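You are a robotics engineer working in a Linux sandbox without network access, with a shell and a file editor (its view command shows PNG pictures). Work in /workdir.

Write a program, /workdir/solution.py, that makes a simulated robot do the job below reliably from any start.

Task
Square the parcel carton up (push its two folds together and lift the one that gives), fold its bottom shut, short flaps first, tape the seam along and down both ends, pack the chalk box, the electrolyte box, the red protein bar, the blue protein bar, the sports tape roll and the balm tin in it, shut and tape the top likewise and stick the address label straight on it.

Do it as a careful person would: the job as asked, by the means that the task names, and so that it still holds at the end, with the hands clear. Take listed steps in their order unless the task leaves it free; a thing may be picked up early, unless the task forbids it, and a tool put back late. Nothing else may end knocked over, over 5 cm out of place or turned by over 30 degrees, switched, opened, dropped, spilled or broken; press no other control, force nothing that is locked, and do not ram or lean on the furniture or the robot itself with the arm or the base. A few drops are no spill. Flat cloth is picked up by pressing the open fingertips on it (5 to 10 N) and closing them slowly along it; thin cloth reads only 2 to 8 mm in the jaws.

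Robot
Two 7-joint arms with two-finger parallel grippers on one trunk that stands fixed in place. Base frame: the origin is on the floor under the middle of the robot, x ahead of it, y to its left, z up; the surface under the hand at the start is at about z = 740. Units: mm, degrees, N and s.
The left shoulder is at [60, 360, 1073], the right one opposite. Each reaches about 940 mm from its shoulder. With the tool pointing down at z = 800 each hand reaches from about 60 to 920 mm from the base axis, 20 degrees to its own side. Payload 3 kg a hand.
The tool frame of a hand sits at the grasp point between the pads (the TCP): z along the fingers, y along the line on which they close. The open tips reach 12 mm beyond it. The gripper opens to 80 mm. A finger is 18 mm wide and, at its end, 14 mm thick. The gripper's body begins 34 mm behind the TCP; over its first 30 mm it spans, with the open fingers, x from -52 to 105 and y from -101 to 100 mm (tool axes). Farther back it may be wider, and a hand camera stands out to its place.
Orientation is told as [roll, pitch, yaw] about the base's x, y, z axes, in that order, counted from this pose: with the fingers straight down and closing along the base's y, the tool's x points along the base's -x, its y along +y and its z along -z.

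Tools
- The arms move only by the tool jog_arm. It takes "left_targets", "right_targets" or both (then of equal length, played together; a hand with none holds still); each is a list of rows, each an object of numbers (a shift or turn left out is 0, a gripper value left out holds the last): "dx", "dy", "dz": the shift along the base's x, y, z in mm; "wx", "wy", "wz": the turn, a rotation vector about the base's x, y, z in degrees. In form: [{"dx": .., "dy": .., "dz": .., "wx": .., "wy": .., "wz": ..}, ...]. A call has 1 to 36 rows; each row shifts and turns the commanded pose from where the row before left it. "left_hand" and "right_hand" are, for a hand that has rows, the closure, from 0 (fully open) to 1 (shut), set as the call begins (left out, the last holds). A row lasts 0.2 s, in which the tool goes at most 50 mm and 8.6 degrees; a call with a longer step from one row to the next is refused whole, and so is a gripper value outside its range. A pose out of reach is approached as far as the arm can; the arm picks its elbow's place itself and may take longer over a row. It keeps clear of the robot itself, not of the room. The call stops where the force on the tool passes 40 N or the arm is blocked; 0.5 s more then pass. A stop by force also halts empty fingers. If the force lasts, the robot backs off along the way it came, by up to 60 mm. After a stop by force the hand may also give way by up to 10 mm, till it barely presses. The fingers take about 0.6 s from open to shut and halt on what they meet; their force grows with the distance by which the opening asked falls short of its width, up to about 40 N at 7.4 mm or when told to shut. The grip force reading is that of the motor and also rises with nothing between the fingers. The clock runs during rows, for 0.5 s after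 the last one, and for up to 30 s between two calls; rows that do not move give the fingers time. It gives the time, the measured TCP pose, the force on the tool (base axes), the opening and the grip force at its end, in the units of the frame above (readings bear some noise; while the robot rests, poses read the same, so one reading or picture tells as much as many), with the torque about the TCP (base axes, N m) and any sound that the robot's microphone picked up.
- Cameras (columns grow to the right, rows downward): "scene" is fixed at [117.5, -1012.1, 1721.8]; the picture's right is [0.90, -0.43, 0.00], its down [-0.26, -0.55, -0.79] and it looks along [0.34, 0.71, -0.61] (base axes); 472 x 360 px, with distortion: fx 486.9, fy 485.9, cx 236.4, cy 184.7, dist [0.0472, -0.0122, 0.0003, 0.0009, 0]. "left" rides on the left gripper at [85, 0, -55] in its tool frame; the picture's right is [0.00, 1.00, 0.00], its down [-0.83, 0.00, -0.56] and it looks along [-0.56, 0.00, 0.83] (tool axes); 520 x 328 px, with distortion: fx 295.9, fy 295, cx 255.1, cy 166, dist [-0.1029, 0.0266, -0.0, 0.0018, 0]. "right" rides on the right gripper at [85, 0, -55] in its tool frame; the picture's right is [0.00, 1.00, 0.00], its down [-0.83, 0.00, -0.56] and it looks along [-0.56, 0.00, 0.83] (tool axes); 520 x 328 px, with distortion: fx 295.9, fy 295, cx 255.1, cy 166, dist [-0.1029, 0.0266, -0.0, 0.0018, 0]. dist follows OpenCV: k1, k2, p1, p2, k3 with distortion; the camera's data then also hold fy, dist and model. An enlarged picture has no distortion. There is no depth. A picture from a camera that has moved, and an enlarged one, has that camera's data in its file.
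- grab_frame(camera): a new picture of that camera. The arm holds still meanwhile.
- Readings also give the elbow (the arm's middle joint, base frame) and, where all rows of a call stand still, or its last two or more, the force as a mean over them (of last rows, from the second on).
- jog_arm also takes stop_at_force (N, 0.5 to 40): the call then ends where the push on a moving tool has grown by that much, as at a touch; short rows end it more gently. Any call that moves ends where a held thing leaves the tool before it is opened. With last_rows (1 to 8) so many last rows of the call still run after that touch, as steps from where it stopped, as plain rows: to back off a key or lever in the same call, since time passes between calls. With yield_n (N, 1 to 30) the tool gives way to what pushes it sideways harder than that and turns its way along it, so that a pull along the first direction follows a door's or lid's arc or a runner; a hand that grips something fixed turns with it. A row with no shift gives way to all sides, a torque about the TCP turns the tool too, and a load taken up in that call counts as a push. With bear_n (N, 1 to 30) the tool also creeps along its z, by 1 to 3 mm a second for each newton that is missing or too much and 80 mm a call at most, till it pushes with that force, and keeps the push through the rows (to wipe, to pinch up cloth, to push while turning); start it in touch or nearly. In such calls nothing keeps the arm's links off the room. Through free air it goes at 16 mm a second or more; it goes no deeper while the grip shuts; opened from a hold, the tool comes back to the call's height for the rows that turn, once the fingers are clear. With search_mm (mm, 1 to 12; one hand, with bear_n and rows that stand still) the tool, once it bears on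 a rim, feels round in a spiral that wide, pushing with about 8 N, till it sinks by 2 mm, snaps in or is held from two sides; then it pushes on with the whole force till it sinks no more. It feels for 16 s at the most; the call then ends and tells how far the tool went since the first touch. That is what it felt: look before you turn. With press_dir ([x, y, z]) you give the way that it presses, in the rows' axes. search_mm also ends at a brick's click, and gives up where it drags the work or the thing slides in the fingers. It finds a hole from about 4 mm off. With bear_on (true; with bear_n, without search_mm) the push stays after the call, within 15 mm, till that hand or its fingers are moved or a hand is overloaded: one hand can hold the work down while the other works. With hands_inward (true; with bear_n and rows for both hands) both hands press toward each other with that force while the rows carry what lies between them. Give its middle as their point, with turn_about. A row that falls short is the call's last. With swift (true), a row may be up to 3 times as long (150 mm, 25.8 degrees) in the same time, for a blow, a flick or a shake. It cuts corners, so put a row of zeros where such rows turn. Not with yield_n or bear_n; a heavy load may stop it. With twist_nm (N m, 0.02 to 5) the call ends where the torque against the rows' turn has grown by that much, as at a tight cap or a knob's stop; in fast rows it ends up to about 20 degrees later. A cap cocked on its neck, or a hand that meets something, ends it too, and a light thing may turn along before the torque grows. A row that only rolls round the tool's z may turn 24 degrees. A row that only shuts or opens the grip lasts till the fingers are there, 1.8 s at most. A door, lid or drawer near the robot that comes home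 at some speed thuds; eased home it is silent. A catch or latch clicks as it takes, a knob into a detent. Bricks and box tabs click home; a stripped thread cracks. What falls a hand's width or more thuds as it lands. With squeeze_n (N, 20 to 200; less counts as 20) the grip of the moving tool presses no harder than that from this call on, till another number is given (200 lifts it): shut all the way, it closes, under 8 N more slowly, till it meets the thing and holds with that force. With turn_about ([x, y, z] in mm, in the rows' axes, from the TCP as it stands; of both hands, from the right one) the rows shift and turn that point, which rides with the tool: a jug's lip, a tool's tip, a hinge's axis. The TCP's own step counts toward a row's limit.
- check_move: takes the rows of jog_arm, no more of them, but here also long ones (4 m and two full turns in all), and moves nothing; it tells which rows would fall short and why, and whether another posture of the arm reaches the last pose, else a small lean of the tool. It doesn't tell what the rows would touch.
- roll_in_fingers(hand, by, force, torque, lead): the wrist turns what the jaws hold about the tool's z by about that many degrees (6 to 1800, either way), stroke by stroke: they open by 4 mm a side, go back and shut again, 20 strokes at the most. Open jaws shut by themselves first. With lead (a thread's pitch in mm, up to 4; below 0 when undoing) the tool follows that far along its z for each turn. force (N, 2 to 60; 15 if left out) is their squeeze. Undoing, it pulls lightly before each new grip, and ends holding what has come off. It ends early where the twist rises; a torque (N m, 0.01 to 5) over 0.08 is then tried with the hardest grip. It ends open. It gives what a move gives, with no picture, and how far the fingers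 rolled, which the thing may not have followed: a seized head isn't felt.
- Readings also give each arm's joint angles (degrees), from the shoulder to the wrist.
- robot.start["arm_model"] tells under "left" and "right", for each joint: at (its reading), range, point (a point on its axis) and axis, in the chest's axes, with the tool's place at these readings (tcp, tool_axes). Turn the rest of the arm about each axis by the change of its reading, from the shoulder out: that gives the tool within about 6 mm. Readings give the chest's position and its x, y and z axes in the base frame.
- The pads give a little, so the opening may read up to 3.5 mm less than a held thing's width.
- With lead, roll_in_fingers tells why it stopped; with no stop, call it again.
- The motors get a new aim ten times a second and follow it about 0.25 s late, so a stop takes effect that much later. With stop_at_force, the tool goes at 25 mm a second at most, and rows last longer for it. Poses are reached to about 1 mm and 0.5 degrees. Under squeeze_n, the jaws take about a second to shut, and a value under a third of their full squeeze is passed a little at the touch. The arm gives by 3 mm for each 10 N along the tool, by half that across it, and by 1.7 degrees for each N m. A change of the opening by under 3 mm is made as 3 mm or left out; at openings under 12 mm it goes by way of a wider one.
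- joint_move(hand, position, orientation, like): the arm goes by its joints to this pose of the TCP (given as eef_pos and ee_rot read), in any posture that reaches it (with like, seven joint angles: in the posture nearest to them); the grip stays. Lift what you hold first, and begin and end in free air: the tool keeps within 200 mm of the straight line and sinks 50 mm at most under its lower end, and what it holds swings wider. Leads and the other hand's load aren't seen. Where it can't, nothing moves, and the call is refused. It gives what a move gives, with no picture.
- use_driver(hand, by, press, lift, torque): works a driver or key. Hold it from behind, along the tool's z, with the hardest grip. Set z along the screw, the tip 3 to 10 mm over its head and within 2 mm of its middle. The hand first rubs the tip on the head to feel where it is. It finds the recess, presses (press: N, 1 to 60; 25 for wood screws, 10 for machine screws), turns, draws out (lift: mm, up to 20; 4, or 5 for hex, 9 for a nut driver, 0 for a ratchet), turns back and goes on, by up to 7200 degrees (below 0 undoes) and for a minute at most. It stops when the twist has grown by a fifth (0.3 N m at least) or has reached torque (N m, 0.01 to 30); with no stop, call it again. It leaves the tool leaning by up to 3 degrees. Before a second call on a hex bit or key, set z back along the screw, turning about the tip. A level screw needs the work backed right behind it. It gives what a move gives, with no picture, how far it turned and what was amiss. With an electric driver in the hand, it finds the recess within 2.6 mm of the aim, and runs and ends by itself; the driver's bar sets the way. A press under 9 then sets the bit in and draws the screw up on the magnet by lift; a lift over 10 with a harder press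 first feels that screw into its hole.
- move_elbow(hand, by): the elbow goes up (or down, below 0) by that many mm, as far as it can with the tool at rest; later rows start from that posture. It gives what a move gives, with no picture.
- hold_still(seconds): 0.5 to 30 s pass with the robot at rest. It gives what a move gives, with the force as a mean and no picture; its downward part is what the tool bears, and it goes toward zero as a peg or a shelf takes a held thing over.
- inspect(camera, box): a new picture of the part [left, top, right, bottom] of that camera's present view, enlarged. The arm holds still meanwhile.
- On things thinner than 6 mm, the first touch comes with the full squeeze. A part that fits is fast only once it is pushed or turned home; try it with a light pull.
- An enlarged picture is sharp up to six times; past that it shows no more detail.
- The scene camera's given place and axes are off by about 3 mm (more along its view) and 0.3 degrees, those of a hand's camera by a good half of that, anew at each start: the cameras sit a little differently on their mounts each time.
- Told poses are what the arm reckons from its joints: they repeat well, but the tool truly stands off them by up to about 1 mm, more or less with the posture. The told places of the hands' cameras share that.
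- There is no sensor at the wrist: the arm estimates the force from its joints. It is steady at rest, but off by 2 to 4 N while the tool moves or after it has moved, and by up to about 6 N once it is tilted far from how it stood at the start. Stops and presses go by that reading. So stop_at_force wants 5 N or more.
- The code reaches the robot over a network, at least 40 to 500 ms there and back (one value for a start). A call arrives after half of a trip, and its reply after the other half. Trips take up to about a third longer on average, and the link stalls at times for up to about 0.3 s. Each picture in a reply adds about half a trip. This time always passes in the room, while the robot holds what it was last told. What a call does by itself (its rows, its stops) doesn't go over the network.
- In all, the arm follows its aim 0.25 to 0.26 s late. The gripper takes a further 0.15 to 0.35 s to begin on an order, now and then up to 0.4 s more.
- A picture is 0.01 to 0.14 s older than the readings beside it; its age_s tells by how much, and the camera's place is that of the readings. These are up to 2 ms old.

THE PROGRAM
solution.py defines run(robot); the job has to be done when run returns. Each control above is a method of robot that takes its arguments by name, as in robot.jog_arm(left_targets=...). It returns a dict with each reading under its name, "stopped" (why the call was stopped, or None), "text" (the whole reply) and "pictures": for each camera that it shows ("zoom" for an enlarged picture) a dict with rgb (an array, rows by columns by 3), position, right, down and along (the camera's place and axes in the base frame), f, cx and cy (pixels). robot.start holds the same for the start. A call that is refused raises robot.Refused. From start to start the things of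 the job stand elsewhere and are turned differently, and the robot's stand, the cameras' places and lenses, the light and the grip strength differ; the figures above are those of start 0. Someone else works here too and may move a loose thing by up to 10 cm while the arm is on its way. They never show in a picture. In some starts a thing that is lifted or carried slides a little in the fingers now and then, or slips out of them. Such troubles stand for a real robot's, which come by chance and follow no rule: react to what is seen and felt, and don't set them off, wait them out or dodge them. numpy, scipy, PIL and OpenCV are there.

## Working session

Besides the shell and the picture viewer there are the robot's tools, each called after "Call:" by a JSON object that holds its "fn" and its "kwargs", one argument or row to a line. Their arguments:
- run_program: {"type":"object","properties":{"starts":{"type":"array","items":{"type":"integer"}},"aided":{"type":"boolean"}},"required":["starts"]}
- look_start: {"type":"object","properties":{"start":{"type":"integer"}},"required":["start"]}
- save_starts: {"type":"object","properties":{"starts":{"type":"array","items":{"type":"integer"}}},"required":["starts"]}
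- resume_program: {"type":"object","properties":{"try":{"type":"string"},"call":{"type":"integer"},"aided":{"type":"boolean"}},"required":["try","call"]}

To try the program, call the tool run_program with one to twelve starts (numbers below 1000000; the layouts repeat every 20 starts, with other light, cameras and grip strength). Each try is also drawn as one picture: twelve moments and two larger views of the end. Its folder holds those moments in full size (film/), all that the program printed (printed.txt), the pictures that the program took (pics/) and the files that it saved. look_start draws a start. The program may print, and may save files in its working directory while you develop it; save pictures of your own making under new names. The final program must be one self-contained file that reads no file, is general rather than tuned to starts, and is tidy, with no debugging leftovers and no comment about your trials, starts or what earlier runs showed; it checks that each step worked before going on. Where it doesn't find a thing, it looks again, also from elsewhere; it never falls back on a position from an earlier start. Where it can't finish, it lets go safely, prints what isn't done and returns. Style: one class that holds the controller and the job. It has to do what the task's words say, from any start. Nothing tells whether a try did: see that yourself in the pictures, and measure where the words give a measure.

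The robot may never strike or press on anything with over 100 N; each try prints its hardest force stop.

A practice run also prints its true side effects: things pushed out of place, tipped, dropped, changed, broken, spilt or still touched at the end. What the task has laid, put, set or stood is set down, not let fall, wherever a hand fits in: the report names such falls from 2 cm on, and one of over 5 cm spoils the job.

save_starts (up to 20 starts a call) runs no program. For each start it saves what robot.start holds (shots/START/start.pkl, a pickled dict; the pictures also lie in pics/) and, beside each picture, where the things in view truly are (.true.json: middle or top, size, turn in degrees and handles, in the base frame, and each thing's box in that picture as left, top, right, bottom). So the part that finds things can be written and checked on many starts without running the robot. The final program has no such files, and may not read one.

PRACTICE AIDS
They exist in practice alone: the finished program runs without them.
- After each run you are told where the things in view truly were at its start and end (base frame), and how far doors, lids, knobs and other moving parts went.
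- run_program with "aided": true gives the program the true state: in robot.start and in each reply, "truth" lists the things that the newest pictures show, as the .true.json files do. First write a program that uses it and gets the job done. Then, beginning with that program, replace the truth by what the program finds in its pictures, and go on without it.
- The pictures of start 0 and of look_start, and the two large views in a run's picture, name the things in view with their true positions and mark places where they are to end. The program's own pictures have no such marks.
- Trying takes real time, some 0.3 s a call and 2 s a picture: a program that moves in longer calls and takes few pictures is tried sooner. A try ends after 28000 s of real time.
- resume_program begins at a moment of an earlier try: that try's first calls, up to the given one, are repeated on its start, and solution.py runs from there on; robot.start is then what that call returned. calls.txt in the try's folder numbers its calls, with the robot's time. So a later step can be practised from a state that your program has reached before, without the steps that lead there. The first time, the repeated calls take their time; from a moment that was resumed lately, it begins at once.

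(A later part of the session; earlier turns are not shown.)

```bash
cd /workdir; sed -n 1,470p src/d_job.py
```

```text
class Packer:
    """Drives the robot through the job."""

    def __init__(self, robot):
        self.robot = robot
        self.last = robot.start
        chest = np.array(self.last["chest position"], float)
        self.arms = {h: read_arm(self.last["arm_model"][h], chest) for h in HANDS}
        self.aim = {h: self.pose(h) for h in HANDS}         # where each hand was last told to go
        self.loads = {}                                     # what each hand carries
        self.dropped = set()                                # the items that may have got into the carton
        self.cameras = {}
        self.things = dict(THINGS)
        self.poses = {}                                     # where each thing on the table was seen last
        self.site = BEST_SITE                               # where the carton is worked on
        self.corners = None                                 # of the table
        self.gun_home = None                                # where the gun belongs, while it is away from there

    def steps(self):
        return [("find the things", self.survey),
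                ("make room", self.make_room),
                ("open the carton", self.open_up),
                ("square it", self.square_up),
                ("fold the bottom shut", partial(self.fold, ON_LEGS)),
                ("tape the bottom", partial(self.seal, ON_LEGS)),
                ("turn the carton over", self.turn_over),
                *[("pack the " + name, partial(self.pack, name)) for name in ITEMS],
                ("fold the top shut", partial(self.fold, UPRIGHT)),
                ("tape the top", partial(self.seal, UPRIGHT)),
                ("take the label", self.take_label),
                ("stick the label on", self.stick_label)]

    def run(self):
        steps = self.steps()
        for k, (what, step) in enumerate(steps):
            self.trace("== " + what)
            for last_try in (False, False, False, True):
                try:
                    step()
                    break
                except (Trouble, self.robot.Refused) as why:
                    print(f"Trouble in trying to {what}: {why}")
                    self.trouble()
                    self.get_clear(last_try)
            else:
                return print("Not done: " + ", ".join(what for what, _ in steps[k:]) + ".")
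        print("The parcel is packed, taped and labelled.")

    def get_clear(self, for_good):
        """Draws the hands back and sets their loads down, so that a step can begin anew; the label is kept till last."""
        def unload(hand):
            if self.holds(hand) and (for_good or self.loads[hand].name != "label"):
                self.put_back(hand)

        for clear in (self.back_off, unload, self.park):
            for hand in reversed(HANDS):
                try:
                    clear(hand)
                except (Trouble, self.robot.Refused) as why:
                    print(f"The {hand} hand does not get clear: {why}")

    # ---- moving ----

    def pose(self, hand):
        turn = Rotation.from_euler("xyz", self.last[hand + "_ee_rot"], degrees=True)
        return np.array(self.last[hand + "_eef_pos"], float), turn.as_matrix() @ DOWN

    def opening(self, hand):
        return float(self.last[hand + "_opening"])

    def joints(self, hand):
        return np.radians(self.last[hand + "_joint angles"])

    def move(self, step=45, turn=8, jaws=None, may_stop=False, **options):
        """Takes the hands through lists of poses together; jaws gives openings in mm. Tells why it stopped, if so."""
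        ways = {h: options.pop(h) for h in HANDS if h in options}
        ways = {h: way if isinstance(way, list) else [way] for h, way in ways.items()}
        paths = {h: [self.aim[h]] for h in ways}
        for k in range(max(map(len, ways.values()))):
            goals = {h: way[min(k, len(way) - 1)] for h, way in ways.items()}
            n = max(between(paths[h][-1], goals[h], step, turn) for h in ways)
            for h in ways:
                paths[h] += blend(paths[h][-1], goals[h], n)
        for h, opening in (jaws or {}).items():
            options[h + "_hand"] = float(np.clip(1 - opening / 80, 0, 1))
        for k in range(0, len(next(iter(paths.values()))) - 1, 36):
            for h, path in paths.items():
                options[h + "_targets"] = [self.row(a, b) for a, b in zip(path[k:k + 36], path[k + 1:k + 37])]
            self.last = self.robot.jog_arm(**options)
            short = [line for line in self.last["text"].splitlines() if "out of reach" in line or "would meet" in line]
            why = self.last["stopped"] or "".join(short)
            if why:
                self.aim.update({h: self.pose(h) for h in ways})
                if may_stop:
                    return why
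                raise Trouble(why)
        self.aim.update({h: path[-1] for h, path in paths.items()})
        return None

    @staticmethod
    def row(a, b):
        turn = Rotation.from_matrix(b[1] @ a[1].T).as_rotvec(degrees=True)
        return dict(zip(("dx", "dy", "dz", "wx", "wy", "wz"), map(float, np.r_[b[0] - a[0], turn])))

    def nudge(self, hand, by, **options):
        return self.move(**{hand: shifted(self.aim[hand], by)}, **options)

    def set_jaws(self, hand, opening, rows=4, **options):
        """Opens or shuts the jaws, waits for them and gives their opening."""
        self.move(**{hand: [self.aim[hand]] * rows}, jaws={hand: opening}, **options)
        return self.opening(hand)

    def wait(self, seconds):
        self.last = self.robot.hold_still(seconds=float(seconds))

    def room(self, points, *ignored):
        """How far points keep from the things on the table."""
        gaps = [distance(points, self.things[name].bodies, pose)
                for name, pose in self.poses.items() if name not in ignored]
        return np.min([np.full(points.shape[:-1], 1e3), *gaps], axis=0)

    def hand_room(self, pose, opening, *ignored):
        return self.room(pose[0] + hull(opening) @ pose[1].T, *ignored).min()

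    def raised(self, hand, pose, height):
        """A pose that much higher and, where the arm would have to fold tightly, farther from the shoulder."""
        wrist = (pose[0] - 210 * pose[1][:, 2] - self.arms[hand].points[0]) * (1, 1, 0)
        outward = max(0, 360 - np.linalg.norm(wrist)) * np.interp(height, [45, 130], [0, 1])
        return shifted(pose, Z * height + unit(wrist) * outward)

    def other_arm(self, hand):
        other = HANDS[hand == "left"]
        return skeleton(self.arms[other], self.joints(other)[None])[0]

    def plan(self, hand, path, like=None):
        if like is None:
            return best_posture(self.arms[hand], path, self.joints(hand), self.other_arm(hand), False)
        return best_posture(self.arms[hand], path, np.radians(like), self.other_arm(hand)[2:6], True)

    def outline(self, hand):
        """Points on a hand and on its load, in the tool's axes."""
        return np.vstack([hull(self.opening(hand)), *[self.loads[h].points for h in self.loads if h == hand]])

    def clearance(self, hand, q):
        """How far a hand and its load keep, in each posture, from the things on the table and from the arms."""
        tcp, R = forward(self.arms[hand], q)[:2]
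        points = tcp[:, None] + self.outline(hand) @ R.transpose(0, 2, 1)
        limbs = np.vstack([self.other_arm(hand), skeleton(self.arms[hand], q[:1])[0, 2:6]])
        arms = cKDTree(limbs).query(points)[0] - 70
        return np.min([points[..., 2] - TABLE - 40, self.room(points), arms], axis=0).min(1)

    def detour(self, hand, start, goal):
        """Postures that lead from start to goal, with a bulge where the even way would graze something."""
        arm, rng = self.arms[hand], np.random.default_rng(0)
        wanted = min(35, *self.clearance(hand, np.array([start, goal]))) - 5

        def spare(bulges):
            vias = [np.clip(start + (goal - start) * k + bulges, arm.low + 0.1, arm.high - 0.1) for k in (0.2, 0.8)]
            stops = [start + 0 * bulges, *vias, goal + 0 * bulges]
            q = np.concatenate([np.linspace(a, b, n) for a, b, n in zip(stops, stops[1:], (6, 14, 6))])
            return self.clearance(hand, q.reshape(-1, 7)).reshape(len(q), -1).min(0), np.stack(vias, 1)

        best = np.zeros((1, 7))
        if spare(best)[0][0] > wanted:
            return [goal]
        for spread in (0.3, 0.2, 0.1):
            bulges = np.vstack([best, best + rng.normal(0, spread, (60, 7))])
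            room, vias = spare(bulges)
            k = np.argmax(np.minimum(room, wanted) - 15 * np.linalg.norm(bulges, axis=1))
            best = bulges[k:k + 1]
        if room[k] < wanted - 10: self.trace("swing%d" % room[k])
        return [*vias[k], goal]

    def swing(self, hand, path, like=None, jog=False):
        """Goes through free air to the first pose of a path, in a posture that suits the whole path."""
        if not jog and between(self.aim[hand], path[0], 15, 8) > 1:
            room, posture = self.plan(hand, path, like)
            self.planned(hand, room, path)
            for stop in self.detour(hand, self.joints(hand), posture):
                self.turn_joints(hand, stop)
        self.move(**{hand: path[0]})

    def turn_joints(self, hand, goal, halvings=3):
        """Moves the joints evenly to a posture; a way that the robot finds too curved is taken in parts."""
        tcp, R = forward(self.arms[hand], goal[None])[:2]
        try:
            self.last = self.robot.joint_move(
                hand=hand, position=tcp[0].tolist(), like=np.degrees(goal).tolist(),
                orientation=Rotation.from_matrix(R[0] @ DOWN).as_euler("xyz", degrees=True).tolist())
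        except self.robot.Refused as why:
            if not halvings:
                raise Trouble(str(why))
            self.turn_joints(hand, (self.joints(hand) + goal) / 2, halvings - 1)
            return self.turn_joints(hand, goal, halvings - 1)
        self.aim[hand] = self.pose(hand)
        if self.last["stopped"]:
            raise Trouble(self.last["stopped"])

    def park(self, *hands):
        """Takes hands aside, to where they watch the carton."""
        for hand in hands:
            side = 1 if hand == "left" else -1
            self.swing(hand, [viewpoint(self.site + Z * 150, level(-70 * side), 48, 560)], PARK_POSTURE)

    def back_off(self, hand):
        """Draws a hand back and up from where it works; what it does not carry, it lets go."""
        self.aim[hand] = self.pose(hand)
        self.set_jaws(hand, 0 if hand in self.loads else max(40, self.opening(hand)), may_stop=True)
        if self.aim[hand][0][2] < TABLE + 330:
            self.nudge(hand, -50 * self.aim[hand][1][:, 2] + Z * 10, step=10, may_stop=True)
            self.nudge(hand, Z * 90, step=20, may_stop=True)

    # ---- carrying ----

    def lift(self, hand, name, grip, points, width):
        """Lifts the thing of this width that a hand has gripped; the points outline it in its own axes."""
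        seat = self.poses[name]
        self.loads[hand] = Load(name, seat, grip, (placed(points, seat) - grip[0]) @ grip[1], width)
        if not self.holds(hand):
            raise Trouble(f"the {name} is not in the fingers")
        del self.poses[name]
        self.move(**{hand: shifted(grip, Z * 30)}, step=6)
        self.move(**{hand: [self.raised(hand, grip, h) for h in (60, 150)]}, step=20)

    def holds(self, hand):
        """Tells if a hand has a load; one that has slipped out is to be looked for where it was taken."""
        if hand in self.loads and abs(self.opening(hand) - self.loads[hand].width) > 6:
            load = self.loads.pop(hand)
            self.poses[load.name] = load.seat
        return hand in self.loads

    def release(self, hand, opening):
        self.set_jaws(hand, min(80, opening), squeeze_n=200)
        del self.loads[hand]

    def put_back(self, hand, seat=None):
        """Sets what a hand carries down where it was taken, or else at a pose."""
        load = self.loads[hand]
        seat = load.seat if seat is None else seat
        grip = moved(load.grip, load.seat, seat)
        self.swing(hand, [self.raised(hand, grip, h) for h in (140, 45, 0)])
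        self.move(**{hand: [shifted(grip, Z * 60), shifted(grip, Z * 25)]}, step=25)
        self.move(**{hand: shifted(grip, -Z * 2)}, step=3, stop_at_force=12, may_stop=True)
        self.release(hand, load.width + 30)
        self.poses[load.name] = seat
        self.move(**{hand: shifted(grip, Z * 45)}, step=12)
        self.move(**{hand: self.raised(hand, grip, 130)})

    def drag(self, along, height, shift):
        """Presses the left fingertips on the carton, down to a height, and slides it over the table."""
        centre, length, _ = self.place("carton")
        press = centre + length * along + Z * (height + 12), lean(length * np.sign(-length[1]), 0)
        self.set_jaws("left", 66)
        self.swing("left", [shifted(press, Z * 60), press, shifted(press, shift)])
        self.move(left=shifted(press, Z * 20), step=20)
        self.move(left=press, step=3)
        self.trace("pressed")
        self.move(left=shifted(press, shift), step=5)
        self.trace("slid")
        self.nudge("left", Z * 50, step=10)
        self.poses["carton"] = self.poses["carton"] + shift

    # ---- looking ----

    def snap(self, hand):
        return self.robot.grab_frame(camera=hand)["pictures"][hand]

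    def look(self, hand):
        return sort_colours(self.snap(hand), self.cameras[hand], self.pose(hand), self.opening(hand))

    def place(self, name):
        """A thing's middle on the table, the direction of its length, and the direction to the right of that."""
        x, y, yaw = self.poses[name][:3]
        return vec(x, y, TABLE), level(yaw), level(yaw - 90)

    def expect(self, thing, *shape, at=None):
        """Notes the form that the carton should have now and, if it was moved, its middle and yaw."""
        pose = self.poses["carton"][:3] if at is None else (*at[0][:2], at[1])
        self.things["carton"], self.poses["carton"] = thing, vec(*pose, *shape)

    def sight(self, name, views, rigid=True):
        """Looks for a thing in views, first where it was seen last; notes its pose and tells if it was found."""
        thing = self.things[name]
        quality, pose = fit(views, thing, self.poses[name], rigid) if name in self.poses else (0, None)
        if quality < thing.least:
            matches = [(quality, pose) for view in views for quality, pose in search(view, thing)
                       if self.room(sight_line(view, pose), name).min() > 0]
            quality, pose = max(matches, key=lambda match: match[0], default=(0, None))
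        self.seen(name, quality, pose, views)
        if quality >= thing.least:
            self.poses[name] = pose
        return quality >= thing.least

    def find(self, name, *hands, rigid=True):
        """Looks for a thing from where these hands are, and if need be with the last of them from elsewhere."""
        if self.sight(name, [self.look(h) for h in hands], rigid):
            return
        hand = hands[-1]
        side = 1 if hand == "left" else -1
        spots = [self.place(name)[0]] if name in self.poses else []
        for spot in spots + [vec(x, y * side, TABLE) for y in (330, 100, 520, -80) for x in (680, 450, 820)]:
            pose = viewpoint(spot, X, np.interp(spot[0], [450, 900], [5, 30]), 500)
            if self.plan(hand, [pose])[0] > 8:
                self.swing(hand, [pose])
                if self.sight(name, [self.look(hand)], rigid):
                    return
        raise Trouble(f"the {name} is not to be found")

    def is_at(self, name, pose):
        return abs(self.poses[name] - pose)[:3].max() < 8

    def sightings(self, name, *hands):
        """Gives a thing's place, to go toward, again and again till a look from there shows that it has stayed."""
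        for _ in range(5):
            before = self.poses[name]
            yield self.place(name)
            self.find(name, *hands)
            if self.is_at(name, before):
                yield self.place(name)
                return
        raise Trouble(f"the {name} does not stay in one place")

    def approach(self, hand, name, grasp):
        """Brings a hand close over a thing and gives the grip that grasp() picks; begins anew if the thing moves."""
        for trust in (False, True, True):
            for _ in self.sightings(name, hand):
                seat, grip = self.poses[name], grasp()
                self.swing(hand, [self.raised(hand, grip, h) for h in (130, 45, 0)])
            self.move(**{hand: shifted(grip, Z * 45)}, stop_at_force=14)
            if (self.sight(name, [self.look(hand)]) or trust) and self.is_at(name, seat):
                return moved(grip, seat, self.poses[name])
            self.move(**{hand: self.raised(hand, grip, 130)})
        raise Trouble(f"the {name} does not stay in one place")

    def watch(self):
        """Has both hands stand back and look at the carton; gives the numbers of its shape."""
        self.park(*HANDS)
        self.find("carton", *HANDS, rigid=False)
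        return self.poses["carton"][3:]

    def survey(self):
        """Looks the table over, calibrates the hands' cameras, finds all things and chooses where to work."""
        shots = {h: [] for h in HANDS}
        for spots in SURVEY:
            self.move(**{h: viewpoint(vec(*spot, TABLE), X, np.interp(spot[0], [450, 900], [5, 25]), 560)
                         for h, spot in zip(HANDS, spots)}, jaws=dict(left=80, right=80))
            for h in HANDS:
                shots[h].append((self.snap(h), self.pose(h)))
        self.cameras = {h: calibrate([picture for picture, _ in shots[h]]) for h in HANDS}
        views = [sort_colours(picture, self.cameras[h], pose, 80) for h in HANDS for picture, pose in shots[h]]
        for name in ("carton", "tape gun", "leaflet", "label", *reversed(ITEMS)):
            if not self.sight(name, views) and name != "leaflet":
                self.find(name, "left" if name in ITEMS else "right")
        self.corners = table_corners(views)
        self.choose_site()

    # ---- making room ----

    def choose_site(self):
        """Picks the place for the carton that suits the arms best and has the least in its way."""
        sites = np.array([(x, y, TABLE) for x in range(440, 620, 5) for y in range(-130, 100, 5)])
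        room = self.room(sites[:, None] + WORK_ROOM @ rot(Z, SEAM).T, "carton", "tape gun", *ITEMS).min(1)
        loose = sum(np.interp(leeway(name, self.poses[name], sites), [-1, 0, 12], [-weight, -3, 0])
                    for name, weight in {"tape gun": 16, **dict.fromkeys(ITEMS, 8)}.items())
        x, y = sites.T[:2]
        reach = np.min([x - 475, 0.35 * (x - 520) - 18 - y, 600 - x - 0.5 * y, x - self.corners[0, 0] - 140], axis=0)
        score = (4 * room.clip(None, 4) + room.clip(None, 15) + loose + 4 * reach.clip(None, 0)
                 - 0.002 * ((sites - BEST_SITE) ** 2).sum(1))
        self.site = sites[np.argmax(score)]
        self.trace("site %s room %d reach %d" % (self.site[:2], room[np.argmax(score)], reach[np.argmax(score)]))

    def make_room(self):
        """Sets aside what lies in the way of the work."""
        for name in ("tape gun", *ITEMS):
            if leeway(name, self.poses[name], self.site[None])[0] < 0:
                if name in ITEMS:
                    self.pick(name)
                    self.put_back("left", self.free_spot("left"))
                else:
                    self.take_gun()
                    self.put_back("right", self.free_spot("right"))
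                self.trace("aside %s %s" % (name, self.poses[name].round()))

    def free_spot(self, hand):
        """The best pose for the thing that a hand carries: on the table, out of the way and within easy reach."""
        load, base = self.loads[hand], self.arms[hand].points[0]
        outline = (self.outline(hand) @ load.grip[1].T + load.grip[0] - (*load.seat[:2], TABLE)) @ rot(Z, load.seat[2])

        def merit(spot):
            points = placed(outline, spot)
            own = points[-len(load.points):, :2]
            room = min(self.room(points).min(), leeway(load.name, spot, self.site[None])[0],
                       (own - self.corners[0]).min() + 15, (self.corners[1] - own).min(), 35)
            return room - 0.001 * (np.linalg.norm((points[0] - base)[:2]) - 500) ** 2 - 0.05 * abs(spot[2] - load.seat[2])

        def ease(spot):
            grip = moved(load.grip, load.seat, spot)
            return merit(spot) + 2 * min(15, self.plan(hand, [self.raised(hand, grip, 140), grip])[0])

        spots = [vec(x, base[1] + y, load.seat[2] + turn) for x in range(340, 860, 20) for y in range(-240, 241, 20)
                 for turn in ((0,) if load.name in ITEMS else (-60, -30, 0, 30))]
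        best = max(sorted(spots, key=merit)[-12:], key=ease)
        self.trace("spot %.0f %.0f" % (merit(best), ease(best) - merit(best)), None)
        return best

    # ---- erecting the carton ----

    def open_up(self):
        if self.things["carton"] is LYING_TUBE and self.watch()[0] < 10:
            self.expect(FLAT)
        if self.things["carton"] is FLAT or self.poses["carton"][3] < 28:
            self.open_tube()
            if self.watch()[0] < 28:
                raise Trouble("it does not stay open")

    def square_up(self):
        if self.things["carton"] is LYING_TUBE:
            slant = self.poses["carton"][3]
            self.stand_up(0, 1.5 + 87 * sin(slant), 136, STANDING_TUBE, slant + 4)
        for _ in range(3):
            slant, = self.watch()
            if abs(slant - 89) < 6:
                return
            self.true_up(133 if slant < 90 else 60)
        raise Trouble("it does not stay square")

    def open_tube(self):
        """Pushes the folds together, lifts the right one and holds the tube open till the creases keep some set."""
        first, = self.poses["carton"][3:] if len(self.poses["carton"]) > 3 else [2]

        def slide(angle):
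            return 168 * (cos(first) - cos(min(angle, 75)))

        def left(angle, press):
            tilt = np.interp(angle, [42, 60, 75, 88], [0, 12, 29, 39])
            clear = np.interp(angle, [12, 30, 75, 88], [2.2, 4, 4, 14])
            under = max(0, clear + 18 * sin(tilt) - 5) * cos(angle) / sin(angle)
            along = slide(angle) + under - 12 * sin(tilt) - 9 * cos(tilt) + press
            return fold + e * along + Z * (clear + 12 * cos(tilt) + 9 * sin(tilt)), lean(e, tilt)

        def right(angle, press):
            edge = fold + e * (slide(angle) + 240 + 170 * cos(angle)) + Z * (170 * sin(angle) + 1.5)
            return edge + e * (9 - press) + Z * 9, lean(-e, 0)

        def over(height):
            """Both hands above the carton, a little inside its folds."""
            return dict(left=shifted(left(first, 20), Z * (8 + height + 30 * sin(first))),
                        right=shifted(right(first, 20), Z * (8 + height)))

        def squeeze(angles, presses):
            self.move(left=list(map(left, angles, presses)), right=list(map(right, angles, presses)))

        def wanted_shift():
            """How far the flat carton is to go, off the robot's trunk and the gun, to leave room for the hands."""
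            centre, e, across = self.place("carton")
            shifts = across * np.sign(across[0]) * max(0, 440 - centre[0]) - np.outer(range(0, 100, 3), e)
            right_fold = centre + e * 205 + np.outer(np.linspace(-135, 135, 19), across)
            gaps = distance(right_fold + shifts[:, None], THINGS["tape gun"].bodies, self.poses["tape gun"]).min(1)
            return shifts[np.argmax(gaps.clip(None, 35) - np.arange(len(gaps)))] * (first < 10)

        if np.linalg.norm(wanted_shift()) > 8:
            self.drag(0, 5.5, wanted_shift())
        self.move(**{h: [self.aim[h]] * 3 for h in HANDS}, jaws=dict(left=64, right=6))
        for height in (170, 35):
            for centre, e, _ in self.sightings("carton", *HANDS):
                fold = centre - e * (120 + 85 * cos(first))
                for hand, pose in over(height).items():
                    self.swing(hand, [pose, over(0)[hand]], jog=height < 100)
        if np.linalg.norm(wanted_shift()) > 18:
```

```bash
cd /workdir; sed -n 470,995p src/d_job.py
```

```text
        if np.linalg.norm(wanted_shift()) > 18:
            raise Trouble("the hands have no room at it")
        self.move(left=[over(5)["left"], shifted(over(5)["left"], -e * 27), left(first, -7)],
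                  right=[over(5)["right"], shifted(over(5)["right"], e * 27), right(first, -7)], step=4)
        self.expect(LYING_TUBE, 36, at=(fold + e * (slide(36) + 120 + 85 * cos(36)), heading(e)))
        angles = np.r_[2, 3, 4, 5, 6, 8, 10, 12, np.linspace(15, 75, 20), 78, 81].clip(first)
        presses = np.interp(angles, [6, 12, 25, 45], [13, 6, 3, 1.5])
        self.move(left=left(first, presses[0]), right=right(first, presses[0]), step=3)
        self.trace("squeezed")
        squeeze(angles[1:], presses[1:])
        self.trace("open")
        self.wait(24)
        squeeze(np.linspace(78, 45, 12), [-2] * 12)
        self.trace("back")
        self.nudge("left", -e * 45, step=4)
        self.move(left=shifted(self.aim["left"], Z * 200), right=shifted(self.aim["right"], Z * 130 + e * 15))

    def stand_up(self, ahead, rise, half, *form):
        """Pinches the upper long flap of the lying carton and turns it up, so that the carton stands at the site.

        The middle of its walls lies ahead of its outline's middle and rises above the table by these lengths,
        and half is how far it reaches beyond them, away from the robot. It ends in the given form.
        """
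        def path(skew, side):
            tool = frame(rot(Z, skew) @ -near, Z * side)
            middle = centre - near * ahead + Z * rise
            grip = middle + e * 35 + near * 112 + Z * (rise - 1.75)
            pinch = grip + Z * max(0, TABLE + 114 - grip[2]), tool
            poses = [shifted(pinch, Z * 150 - tool[:, 2] * 65), shifted(pinch, -tool[:, 2] * 65), pinch]
            for k in np.linspace(0, 1, 13):
                turn = rot(Z, wrap(SEAM - heading(-e)) * k * k) @ rot(-e, 90 * k)
                height = 70 + half * sin(90 * k) + rise * cos(90 * k)
                x, y, _ = middle + (self.site - middle) * k
                at = vec(max(x, self.site[0]), y, TABLE + height)
                poses.append((at + turn @ (grip - middle), turn @ tool))
            return poses + [shifted(poses[-1], -Z * 62)]

        centre, e, near = self.place("carton")
        hand, *how = max((("left", 0, 1), ("left", -15, 1), ("left", 0, -1), ("right", 15, 1), ("right", 0, -1)),
                         key=lambda c: self.plan(c[0], path(*c[1:]))[0])
        self.set_jaws(hand, 80)
        for centre, e, near in self.sightings("carton", hand, HANDS[hand == "left"]):
            way = path(*how)
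            self.swing(hand, way)
        self.move(**{hand: way[1]})
        self.move(**{hand: way[2]}, step=20)
        if not 1 < self.set_jaws(hand, 0) < 8:
            raise Trouble("the flap is not in the fingers")
        self.trace(hand + " pinched")
        self.move(**{hand: way[3:10]}, step=20, turn=5)
        self.expect(*form, at=(self.site, SEAM))
        self.move(**{hand: way[10:]}, step=20, turn=5)
        self.trace("turned")
        self.nudge(hand, -Z * 8, step=3)
        self.set_jaws(hand, 40)
        self.nudge(hand, Z * 50, step=25)
        self.nudge(hand, Z * 50, may_stop=True)
        self.trace("stands")

    def true_up(self, past):
        """Pinches both short flaps of the standing tube and shears it past square, so that it ends square."""
        def pinch(hand, angle, share):
            side = 1 if hand == "left" else -1
            along = rot(Z, wrap(SEAM - heading(s)) * share) @ s
            outward = side * rot(Z, angle - 90) @ along
            middle = centre + (self.site - centre) * share
            return middle + side * 120 * along + 1.5 * outward + Z * 252, frame(-Z, side * outward)

        self.move(**{h: [self.aim[h]] * 3 for h in HANDS}, jaws=dict(left=70, right=70))
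        for centre, s, _ in self.sightings("carton", *HANDS):
            slant = self.poses["carton"][3]
            for h in HANDS:
                self.swing(h, [shifted(pinch(h, slant, 0), Z * 90), pinch(h, slant, 0), pinch(h, past, 1)])
        self.move(**{h: pinch(h, slant, 0) for h in HANDS}, step=15)
        self.move(**{h: [self.aim[h]] * 4 for h in HANDS}, jaws=dict(left=0, right=0))
        self.trace("pinched")
        if all(1 < self.opening(h) < 8 for h in HANDS):
            self.move(**{h: [pinch(h, *at) for at in np.linspace((slant, 0), (past, 1), 24)] for h in HANDS}, step=10)
            self.wait(27 if past > 90 else 3)
            self.move(**{h: [pinch(h, a, 1) for a in np.linspace(past, 87, 12)] for h in HANDS}, step=10)
            self.expect(STANDING_TUBE, 87, at=(self.site, SEAM))
        self.move(**{h: [self.aim[h]] * 4 for h in HANDS}, jaws=dict(left=40, right=40))
        self.move(**{h: shifted(self.aim[h], Z * 80) for h in HANDS})
        self.trace("square")

    # ---- folding ----

    def fold(self, top):
        """Folds the upper end shut, short flaps first; the left hand stays on the long flaps."""
        if self.things["carton"] is not HALF_OPEN[top]:
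            self.expect(OPEN[top], 0, 0, 0, 0)
            self.watch()
            self.fold_short(top)
            self.expect(HALF_OPEN[top], 0, 0)
        self.fold_long(top, *self.watch())

    def fold_short(self, top):
        """Bends both short flaps in at once, well past level, and holds them there till they keep their set."""
        def pose(hand, angle, gap=0):
            inward = -s if hand == "left" else s
            z, outer = inward * sin(42) - Z * cos(42), Z * sin(angle) - inward * cos(angle)
            hinge = centre - inward * 121.5 + far * 22 + Z * (top - 6)
            spot = hinge + np.interp(angle, [0, 70, 135], [70, 58, 42]) * (Z * cos(angle) + inward * sin(angle))
            return touching(spot + (2 + gap) * outer, outer, frame(z, np.cross(z, -far)))

        angles = np.linspace(0, 125, 22)
        self.move(**{h: [self.aim[h]] * 3 for h in HANDS}, jaws=dict(left=0, right=0))
        for centre, s, far in self.sightings("carton", *HANDS):
            for h in HANDS:
                self.swing(h, [shifted(pose(h, 0, 70), Z * 100)] + [pose(h, a) for a in angles[::7]])
        self.move(**{h: [pose(h, 0, 70), pose(h, 0, 20)] for h in HANDS})
        self.move(**{h: [pose(h, a) for a in angles] for h in HANDS}, step=15)
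        self.trace("short")
        self.wait(20)
        self.move(left=shifted(self.aim["left"], Z * 170 + s * 80), right=shifted(self.aim["right"], Z * 170 - s * 80),
                  step=25)
        self.trace("shortoff")

    def astride(self, top, height):
        """The left hand's pose over both long flaps, near the left end of the seam."""
        centre, s, _ = self.place("carton")
        return centre + s * 85 + Z * (top + 14.7 + height), lean(-s, 25)

    def fold_long(self, top, near_angle, far_angle):
        """Holds the short flaps down, creases each long flap by its end and leaves the left hand holding all shut."""
        def hold(height):
            return centre + Z * (top + 7.5 + height), lean(-far, 24, False)

        def pinch(side, angle, out=0):
            turn = rot(s, -angle * side)
            return centre + far * 87 * side + Z * (top - 2) - s * (98 + out) + turn @ Z * 68, turn @ lean(s, 70, False)

        def crease(side, start, end):
            self.move(right=[pinch(side, angle) for angle in np.linspace(start, end, 8)[1:]], step=15)

        def grasp(side, angle):
            self.move(right=pinch(side, angle, 50), jaws=dict(right=44))
            self.move(right=pinch(side, angle), step=20)
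            if not 1 < self.set_jaws("right", 0) < 8:
                raise Trouble("the long flap is not in the fingers")

        def let_go(side, angle):
            self.set_jaws("right", 30)
            self.move(right=pinch(side, angle, 55), step=15)

        self.move(**{h: [self.aim[h]] * 3 for h in HANDS}, jaws=dict(left=80, right=44))
        for centre, s, far in self.sightings("carton", *HANDS):
            self.swing("left", [hold(130), hold(0), self.astride(top, 130), self.astride(top, 0)])
            self.swing("right", [shifted(pinch(-1, 0, 90), Z * 40), *[pinch(k, a) for k in (-1, 1) for a in (0, 68)]])
        grasp(-1, near_angle)
        if near_angle < 20:
            self.move(left=hold(45))
            self.move(left=hold(0), step=8)
            self.trace("hold")
            crease(-1, near_angle, 40)
            self.move(left=shifted(hold(60), s * 10 + far * 15))
        self.move(left=[shifted(hold(130), s * 60 + far * 20), self.astride(top, 130)])
        crease(-1, 40, 68)
        self.wait(15)
        crease(-1, 68, 40)
        let_go(-1, 40)
        self.poses["carton"][3] = 38
        self.trace("f1")
        grasp(1, far_angle)
        crease(1, far_angle, 68)
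        self.wait(5)
        crease(1, 68, 45)
        self.move(left=self.astride(top, 75))
        self.move(left=self.astride(top, 44), step=8)
        self.trace("f2")
        let_go(1, 45)
        self.press_shut(top)
        self.nudge("right", Z * 100 - s * 60)
        self.trace("shut")

    def press_shut(self, top):
        self.move(left=self.astride(top, 0), step=6, jaws=dict(left=66))
        self.move(left=self.astride(top, -7), step=3)
        self.expect(SHUT[top])

    # ---- taping ----

    def seal(self, top):
        """Tapes the seam, which the left hand holds shut, puts the gun down and checks the strip."""
        if self.pose("left")[0][2] > TABLE + top + 30:
            self.expect(HALF_OPEN[top], 60, 60)
            self.watch()
            self.set_jaws("left", 80)
            self.swing("left", [self.astride(top, 130), self.astride(top, 0)])
            self.move(left=self.astride(top, 60), step=15)
            self.press_shut(top)
        if "right" not in self.loads:
            centre, s, far = self.place("carton")
            self.swing("right", [viewpoint(centre + Z * top * 0.7, unit(s + far * 0.6), 35, 380)])
            self.find("carton", "left", "right")
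            self.take_gun()
        self.tape(top)
        self.put_gun_away(top)
        self.check_tape(top)

    def put_gun_away(self, top):
        """Lays the gun down: where it belongs, if it is not in the way there or if the top is taped."""
        load, (centre, _, far) = self.loads["right"], self.place("carton")
        self.nudge("left", Z * 80 + far * 20)
        stays = top == ON_LEGS and leeway("tape gun", self.gun_home, self.site[None])[0] < 0
        seat = load.seat if stays else self.gun_home
        self.swing("right", [self.raised("right", moved(load.grip, load.seat, seat), h) for h in (200, 45, 0)])
        shifts = np.outer(range(0, 130, 10), Y)
        room = leeway("tape gun", seat, centre + shifts, OUTLINE, SHUT[top])
        if top == UPRIGHT and room[0] < 5:
            self.drag(85, top - 6, shifts[np.argmax(room.clip(None, 15))])
        self.park("left")
        self.put_back("right", seat)
        if not stays:
            self.gun_home = None

    def check_tape(self, top):
        """Sees that the carton stays shut, with tape all along its seam and down both ends."""
        centre, s, _ = self.place("carton")
        for hand, inward in zip(HANDS, (-s, s)):
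            self.swing(hand, [viewpoint(centre + Z * top, inward, 50, 480)], PARK_POSTURE)
        views = [self.look(h) for h in HANDS]
        if not self.sight("carton", views):
            raise Trouble("the flaps do not stay shut")
        stations = np.array([(123, top - down) for down in (40, 30, 20, 10)] + [(a, top) for a in range(112, -1, -8)])
        contrast = [taped(view, stations * (side, 1), self.poses["carton"]) for view, side in zip(views, (1, -1))]
        self.trace("tape " + " | ".join(" ".join("%.0f" % (100 * x) for x in c) for c in contrast))
        if np.min(contrast) < 0.15:
            raise Trouble("the strip is not whole")

    def take_gun(self):
        """Lifts the tape gun by its handle, which comes to rest against the hand."""
        def grip_at(aside):
            return placed(GUN_GRIP + Y * aside, self.poses["tape gun"]), rot(Z, self.poses["tape gun"][2]) @ GUN_TOOL

        def grasp():
            aside = max((0, 8, -8, 16, -16, 23), key=lambda a: min(6, self.hand_room(grip_at(a), 80, "tape gun")))
            self.set_jaws("right", min(80, 50 + 2 * abs(aside)), 2)
            return grip_at(aside)

        grip = self.approach("right", "tape gun", grasp)
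        self.move(right=grip, step=10, stop_at_force=14)
        self.set_jaws("right", 0, 6, squeeze_n=200)
        self.poses["tape gun"] = self.poses["tape gun"] + (grip[0] - grip_at(0)[0]) * (1, 1, 0)
        if self.gun_home is None:
            self.gun_home = self.poses["tape gun"]
        self.lift("right", "tape gun", grip, GUN_HULL, 22)
        self.trace("lifted", None)

    def roller_in_hand(self):
        """Where the gun's roller is, in the tool's axes; a look at the gun tells if it has slid in the fingers."""
        if not self.holds("right"):
            raise Trouble("the tape gun is not in the fingers")
        load = self.loads["right"]
        quality, seat = fit([carried(self.look("right"), self.pose("right"), load.grip)], THINGS[load.name], load.seat)
        self.trace("inhand %.2f %s" % (quality, (seat - load.seat).round(1)), "right")
        slid = (seat - load.seat) @ level(load.seat[2])
        return (GUN_ROLLER - GUN_GRIP + X * slid * (quality > 0.85)) @ GUN_TOOL

    def tape(self, top):
        """Rolls the gun up the right end, along the seam and down the left end, and cuts the tape there.

        On the ends, the wrist twists on to press the roller; more and more, since the handle prises the jaws open.
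        """
        centre, s, far = self.place("carton")

        def gun(along, height, slant, twist=0):
            u, v = s * sin(slant) - Z * cos(slant), -s * cos(slant) - Z * sin(slant)
            tool = np.column_stack([u, v, np.cross(u, v)]) @ GUN_TOOL
            return centre + s * along + Z * (top + height) - tool @ roller, rot(far, twist) @ tool

        def brace(height):
            return centre + far * 76 + s * 60 + Z * (top + 15 + height), lean(-far, 36)

        def roll(step, *stations):
            """Moves the roller on straight lines through (along, height, slant, twist) stations."""
            poses = []
            for station in stations:
                n = int(np.ceil(max(abs(vec(*station) - at) / (step, step, 3, 1.5)))) or 1
                poses += [gun(*p) for p in np.linspace(at, station, n + 1)[1:]]
                at[:] = station
            self.move(right=poses)
            return self.last["right_wrist_force"][2]

        wall = 123.3 + 12
        at = vec(-wall - 40, 60, 12, 0)
        roller = (GUN_ROLLER - GUN_GRIP) @ GUN_TOOL
        self.swing("right", [gun(*at), gun(-wall, -50, 12, 8), gun(-wall, 12, 12), gun(0, 12, 0), gun(wall, 12, -48),
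                             gun(wall, -50, -52, -12), gun(wall + 10, -50, -26)], TAPE_POSTURE)
        roller = self.roller_in_hand()
        roll(30, (-wall - 40, -50, 12, 0), (-wall - 8, -50, 12, 0))
        roll(3, (-wall, -50, 12, 0), (-wall, -50, 12, 6))
        self.trace("wall", None)
        roll(4, (-wall, -2, 12, 10.5))
        self.trace("up", None)
        free = roll(4, (-wall + 1, 5, 12, 7), (-wall + 2, 13, 12, 1), (-wall + 8, 16, 12, 0), (-wall + 20, 16, 12, 0))
        self.trace("over", None)
        height = next((h for h in np.arange(12, -6, -1.5) if roll(3, (-wall + 20, h, 12, 0)) > free + 6), None)
        if height is None:
            raise Trouble("the roller does not meet the top")
        roller, at[1] = roller + GUN_TOOL[0] * (height - 9), 9
        self.trace("felt %.1f" % height, None)
        roll(10, (-20, 8.5, 5, 0))
        self.trace("top", None)
        self.move(left=shifted(self.astride(top, 70), s * 40))
        self.swing("left", [shifted(brace(70), s * 30), brace(0)], BRACE_POSTURE)
        self.move(left=brace(15))
        self.move(left=brace(-8), step=4)
        self.trace("brace", None)
        roll(10, (30, 8.5, -13, 0), (wall - 18, 6, -46, 0))
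        self.trace("end", None)
        roll(4, (wall - 7, 8, -48, 0), (wall - 2, 3, -48, 0), (wall, -8, -47.5, -3), (wall, -15, -47.5, -6))
        self.trace("corner", None)
        roll(4, (wall, -50, -47.5, -18))
        self.trace("down", None)
        roll(4, (wall + 1, -50, -40, -13), (wall + 7, -50, -26, -9))
        self.trace("cut", None)
        roll(6, (wall + 22, -50, -30, -4))
        roll(30, (wall + 14, -5, -44, 0), (wall + 8, 26, -44, 0), (wall - 20, 32, -44, 0), (30, 50, -15, 0))
        self.trace("away", None)

    # ---- turning over ----

    def turn_over(self):
        if self.things["carton"] is SHUT[ON_LEGS]:
            self.tip_over()
        if self.things["carton"] is ON_ITS_SIDE:
            self.watch()
            self.stand_up(42, 88.5, 53, OPEN[UPRIGHT], 0, 0, 0, 0)
        self.watch()

    def tip_over(self):
        """Clamps the carton by its end walls and lays it on its side, with the open end toward the robot."""
        def clamp(hand, share, gap, lift=0):
            """The right hand's open fingers turn the carton; a corner of the left hand's shut ones is the pivot."""
            swivel = rot(Z, wrap(SEAM - 5 - heading(s)) * share)
            along, turn = swivel @ s, swivel @ rot(s, 90 * share)
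            middle = centre + (goal - centre) * share + Z * (136.5 * cos(90 * share) + 88.5 * sin(90 * share) + lift)
            axle = middle + turn @ (Z * 5 - far * 42)
            if hand == "left":
                return touching(axle + along * (123.3 + gap), along, rot(s, 42) @ lean(rot(Z, -7) @ -s, 48, False))
            return axle - along * (123.3 + 13.3 + gap), turn @ rot(s, -42) @ lean(s, 81, False)

        goal = self.site + level(SEAM - 95) * 42
        self.move(**{h: [self.aim[h]] * 3 for h in HANDS}, jaws=dict(left=0, right=50))
        for centre, s, far in self.sightings("carton", *HANDS):
            ways = {h: [clamp(h, k, -6, 12) for k in np.linspace(0, 1, 16)] for h in HANDS}
            for h in HANDS:
                self.swing(h, [clamp(h, 0, 50, 90)] + ways[h][::5])
        self.move(**{h: [clamp(h, 0, 50), clamp(h, 0, 15)] for h in HANDS}, step=25)
        self.move(**{h: clamp(h, 0, -6) for h in HANDS}, step=3)
        self.trace("clamped")
        self.move(**{h: ways[h][:8] for h in HANDS}, step=15, turn=5)
        self.expect(ON_ITS_SIDE, at=(self.site, SEAM - 185))
        self.move(**{h: ways[h][8:] for h in HANDS}, step=15, turn=5)
        self.trace("tipped")
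        self.move(**{h: clamp(h, 1, -6) for h in HANDS}, step=3)
        self.move(**{h: clamp(h, 1, 15) for h in HANDS}, step=4)
        self.move(**{h: clamp(h, 1, 60, 120) for h in HANDS}, step=25)
        self.trace("lies")

    # ---- packing ----

    def pack(self, name):
        if name in self.dropped and self.lies_inside(name):
            return self.poses.pop(name, None)
        if "left" not in self.loads:
            self.pick(name)
        self.dropped.add(name)
        self.put_in(name)
        if not self.lies_inside(name):
            raise Trouble("it is not to be seen in the carton")

    def lies_inside(self, name):
        """Looks into the carton from above and tells if an item's colour shows there."""
        centre, _, far = self.place("carton")
        self.swing("left", [viewpoint(centre + Z * 50, far, 3, 400)])
        view = self.look("left")
        part = share(view, [block(200, 140, 20, 60)], self.poses["carton"], ITEMS[name].colour)
        self.inside(name, view, part)
        return part > 0.004

    def access(self, name, pose):
        """The room that the left hand has at an item, among the other things and beside the arm's own base."""
        return min(max(self.hand_room(grip, ITEMS[name].width + 26, name) for grip in grips(name, pose)),
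                   np.linalg.norm((pose - self.arms["left"].points[0])[:2]) - 330)

    def pick(self, name):
        """Lifts an item by its narrow sides."""
        def merit(grip):
            return (3 * min(10, self.hand_room(grip, width + 26, name))
                    + min(20, self.plan("left", [shifted(grip, Z * 45), grip])[0]))

        width = ITEMS[name].width
        if name not in self.poses:
            self.find(name, "left")
        for _ in range(2):
            if self.access(name, self.poses[name]) < 0:
                self.rake(name)
        self.set_jaws("left", width + 26)
        grip = self.approach("left", name, lambda: max(grips(name, self.poses[name]), key=merit))
        self.trace("room %d" % self.hand_room(grip, width + 26, name), None)
        self.move(left=grip, step=10, stop_at_force=14)
        self.set_jaws("left", 0, 7, squeeze_n=20)
        self.lift("left", name, grip, THINGS[name].shape()[0], width - 1)

    def rake(self, name):
        """Draws an item over the table with the fingertips, if the hand then has more room to take it."""
        def stroke(shift):
            behind = ((outline - centre) @ unit(shift)).min() - 14
            start = centre + unit(shift) * behind + Z * 26, lean(-unit(shift), 30, False)
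            return [self.raised("left", start, 130), shifted(start, Z * 45), start, shifted(start, shift)]

        def merit(shift):
            goal = (centre + shift)[:2]
            access = min(self.access(name, vec(*goal, yaw)) for yaw in (self.poses[name][2], heading(shift) + 90))
            room = min(self.room(outline + np.linspace(0.3, 1, 5)[:, None, None] * shift, name).min(),
                       *[self.hand_room(pose, 14, name) for pose in stroke(shift)[2:]],
                       (goal - self.corners[0]).min() - 45, (self.corners[1] - goal).min() - 45)
            return min(access, 20) + 2 * min(room, 8) - 0.03 * np.linalg.norm(shift)

        self.set_jaws("left", 14)
        for centre, _, _ in self.sightings(name, "left"):
            outline = placed(THINGS[name].shape()[0], self.poses[name])
            shifts = sorted((level(a) * d for a in range(0, 360, 15) for d in range(40, 181, 20)), key=merit)
            shift = max(shifts[-8:], key=lambda by: merit(by) + 2 * min(10, self.plan("left", stroke(by))[0]))
            if merit(shift) < self.access(name, self.poses[name]) + 20:
                return
            self.swing("left", stroke(shift))
        self.trace("rake %s merit %d" % (shift.round(), merit(shift)), None)
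        self.move(left=stroke(shift)[1])
        self.move(left=stroke(shift)[2], step=8, stop_at_force=12)
        self.move(left=stroke(shift)[3], step=8, stop_at_force=12, may_stop=True)
        self.nudge("left", Z * 60 - unit(shift) * 8, step=20)
        self.move(left=self.raised("left", self.aim["left"], 130))
        self.poses[name] = self.poses[name] + shift
        self.find(name, "left")

    def put_in(self, name):
        """Sets the item in the left hand down on its pile."""
        it = ITEMS[name]

        def at(height, inward=0):
            return centre + far * it.side * (it.reach - inward) + Z * height, lean(far * it.side, it.tilt)

        low = it.floor + max(it.height - 4, 17) + 1.5
        for centre, s, far in self.sightings("carton", "right"):
            self.swing("left", [at(330), at(low)])
        if not self.holds("left"):
            raise Trouble("it is not in the fingers")
        self.move(left=at(225, 14))
        why = self.move(left=[at(168, 14), at(166), at(low)], step=8, stop_at_force=10, may_stop=True)
        self.trace("in %s %.1f" % (bool(why), self.pose("left")[0][2] - TABLE - low), "left")
        if self.pose("left")[0][2] > TABLE + low + 15:
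            raise Trouble("it does not go down")
        self.release("left", it.width + 16)
        self.move(left=[at(168), at(230)], step=15)
        self.move(left=at(330))

    # ---- the label ----

    def take_label(self):
        """Pinches the label's free end and lifts it off the feeder."""
        def grasp(side):
            tool = frame(d * cos(54) - Z * sin(54), Z * side)
            return centre - d * 44 + Z * 81 - tool[:, 2] * 12, tool

        def way(side):
            return [shifted(grasp(side), by) for by in (Z * 60 - d * 15, -d * 24, 0, Z * 105)]

        self.set_jaws("right", 36)
        centre, d, _ = self.place("label")
        side = max((1, -1), key=lambda k: min(15, self.plan("right", way(k))[0])
                   + min(10, self.hand_room(shifted(grasp(k), -d * 24), 36, "label")))
        for centre, d, _ in self.sightings("label", "right"):
            self.swing("right", way(side))
        self.move(right=way(side)[1], step=20)
        self.move(right=grasp(side), step=8)
        self.set_jaws("right", 0)
        self.trace("label %d" % side, "right")
        self.move(right=way(side)[3], step=5)
        left_over = share(self.look("right"), THINGS["label"].shape(), self.poses["label"], "white")
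        self.trace("peeled %.2f" % left_over, "right")
        if left_over > 0.5:
            raise Trouble("it stays on the feeder")
        self.loads["right"] = Load("label", self.poses["label"], grasp(side), block(50, 50, 20, 110), 0)

    def stick_label(self):
        """Lays the label on the near flap, along the seam, presses it down all over and sees that it lies straight."""
        def hold(height):
            back = np.interp(height, [34, 50, 70, 85], [103, 98, 86, 73.5])
            side = np.sign(self.loads["right"].grip[1][2, 1])
            return middle + s * (52 - back) + Z * height, frame(s * cos(40) - Z * sin(40), Z * side)

        def dab(along, height):
            return middle + s * along + Z * (14.9 + height), lean(-s, 30)

        self.set_jaws("left", 30)
        for centre, s, far in self.sightings("carton", "left"):
            middle = centre - far * 43.5 + Z * UPRIGHT
            if "right" in self.loads:
                self.swing("right", [hold(130), hold(34)])
            self.swing("left", [dab(130, 90), dab(45, 0), dab(-50, 0)])
        self.trace("over", "left")
        if "right" in self.loads:
            self.move(right=[hold(h) for h in (85, 70, 50, 34)], step=6)
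            self.move(left=dab(42, 15))
            self.move(left=dab(42, -3), step=3)
            self.trace("press", "left")
            self.release("right", 16)
            self.nudge("right", -s * 32 + Z * 8, step=3)
            self.nudge("right", -s * 60 + Z * 80)
        for opening in (4, 30, 50):
            self.move(left=[dab(45, 8)] * 3, jaws=dict(left=opening), step=20)
            self.move(left=[dab(along, h) for along in np.linspace(45, -50, 7) for h in (5, 1, -3, -3, 5)], step=20)
        self.nudge("left", Z * 100 + s * 40)
        self.watch()
        quality, pose = fit([self.look(h) for h in HANDS], STUCK_LABEL, vec(*middle[:2], heading(s)))
        self.trace("end q%.2f s %.1f far %.1f turn %.1f" % (quality, (pose - self.place("carton")[0]) @ s,
                   (pose - self.place("carton")[0]) @ far, pose[2] - self.poses["carton"][2]), "left")
        if quality < 0.8 or abs(wrap(pose[2] - self.poses["carton"][2], 180)) > 6:
            raise Trouble("it does not lie flat and straight")


def run(robot):
    Packer(robot).run()
```

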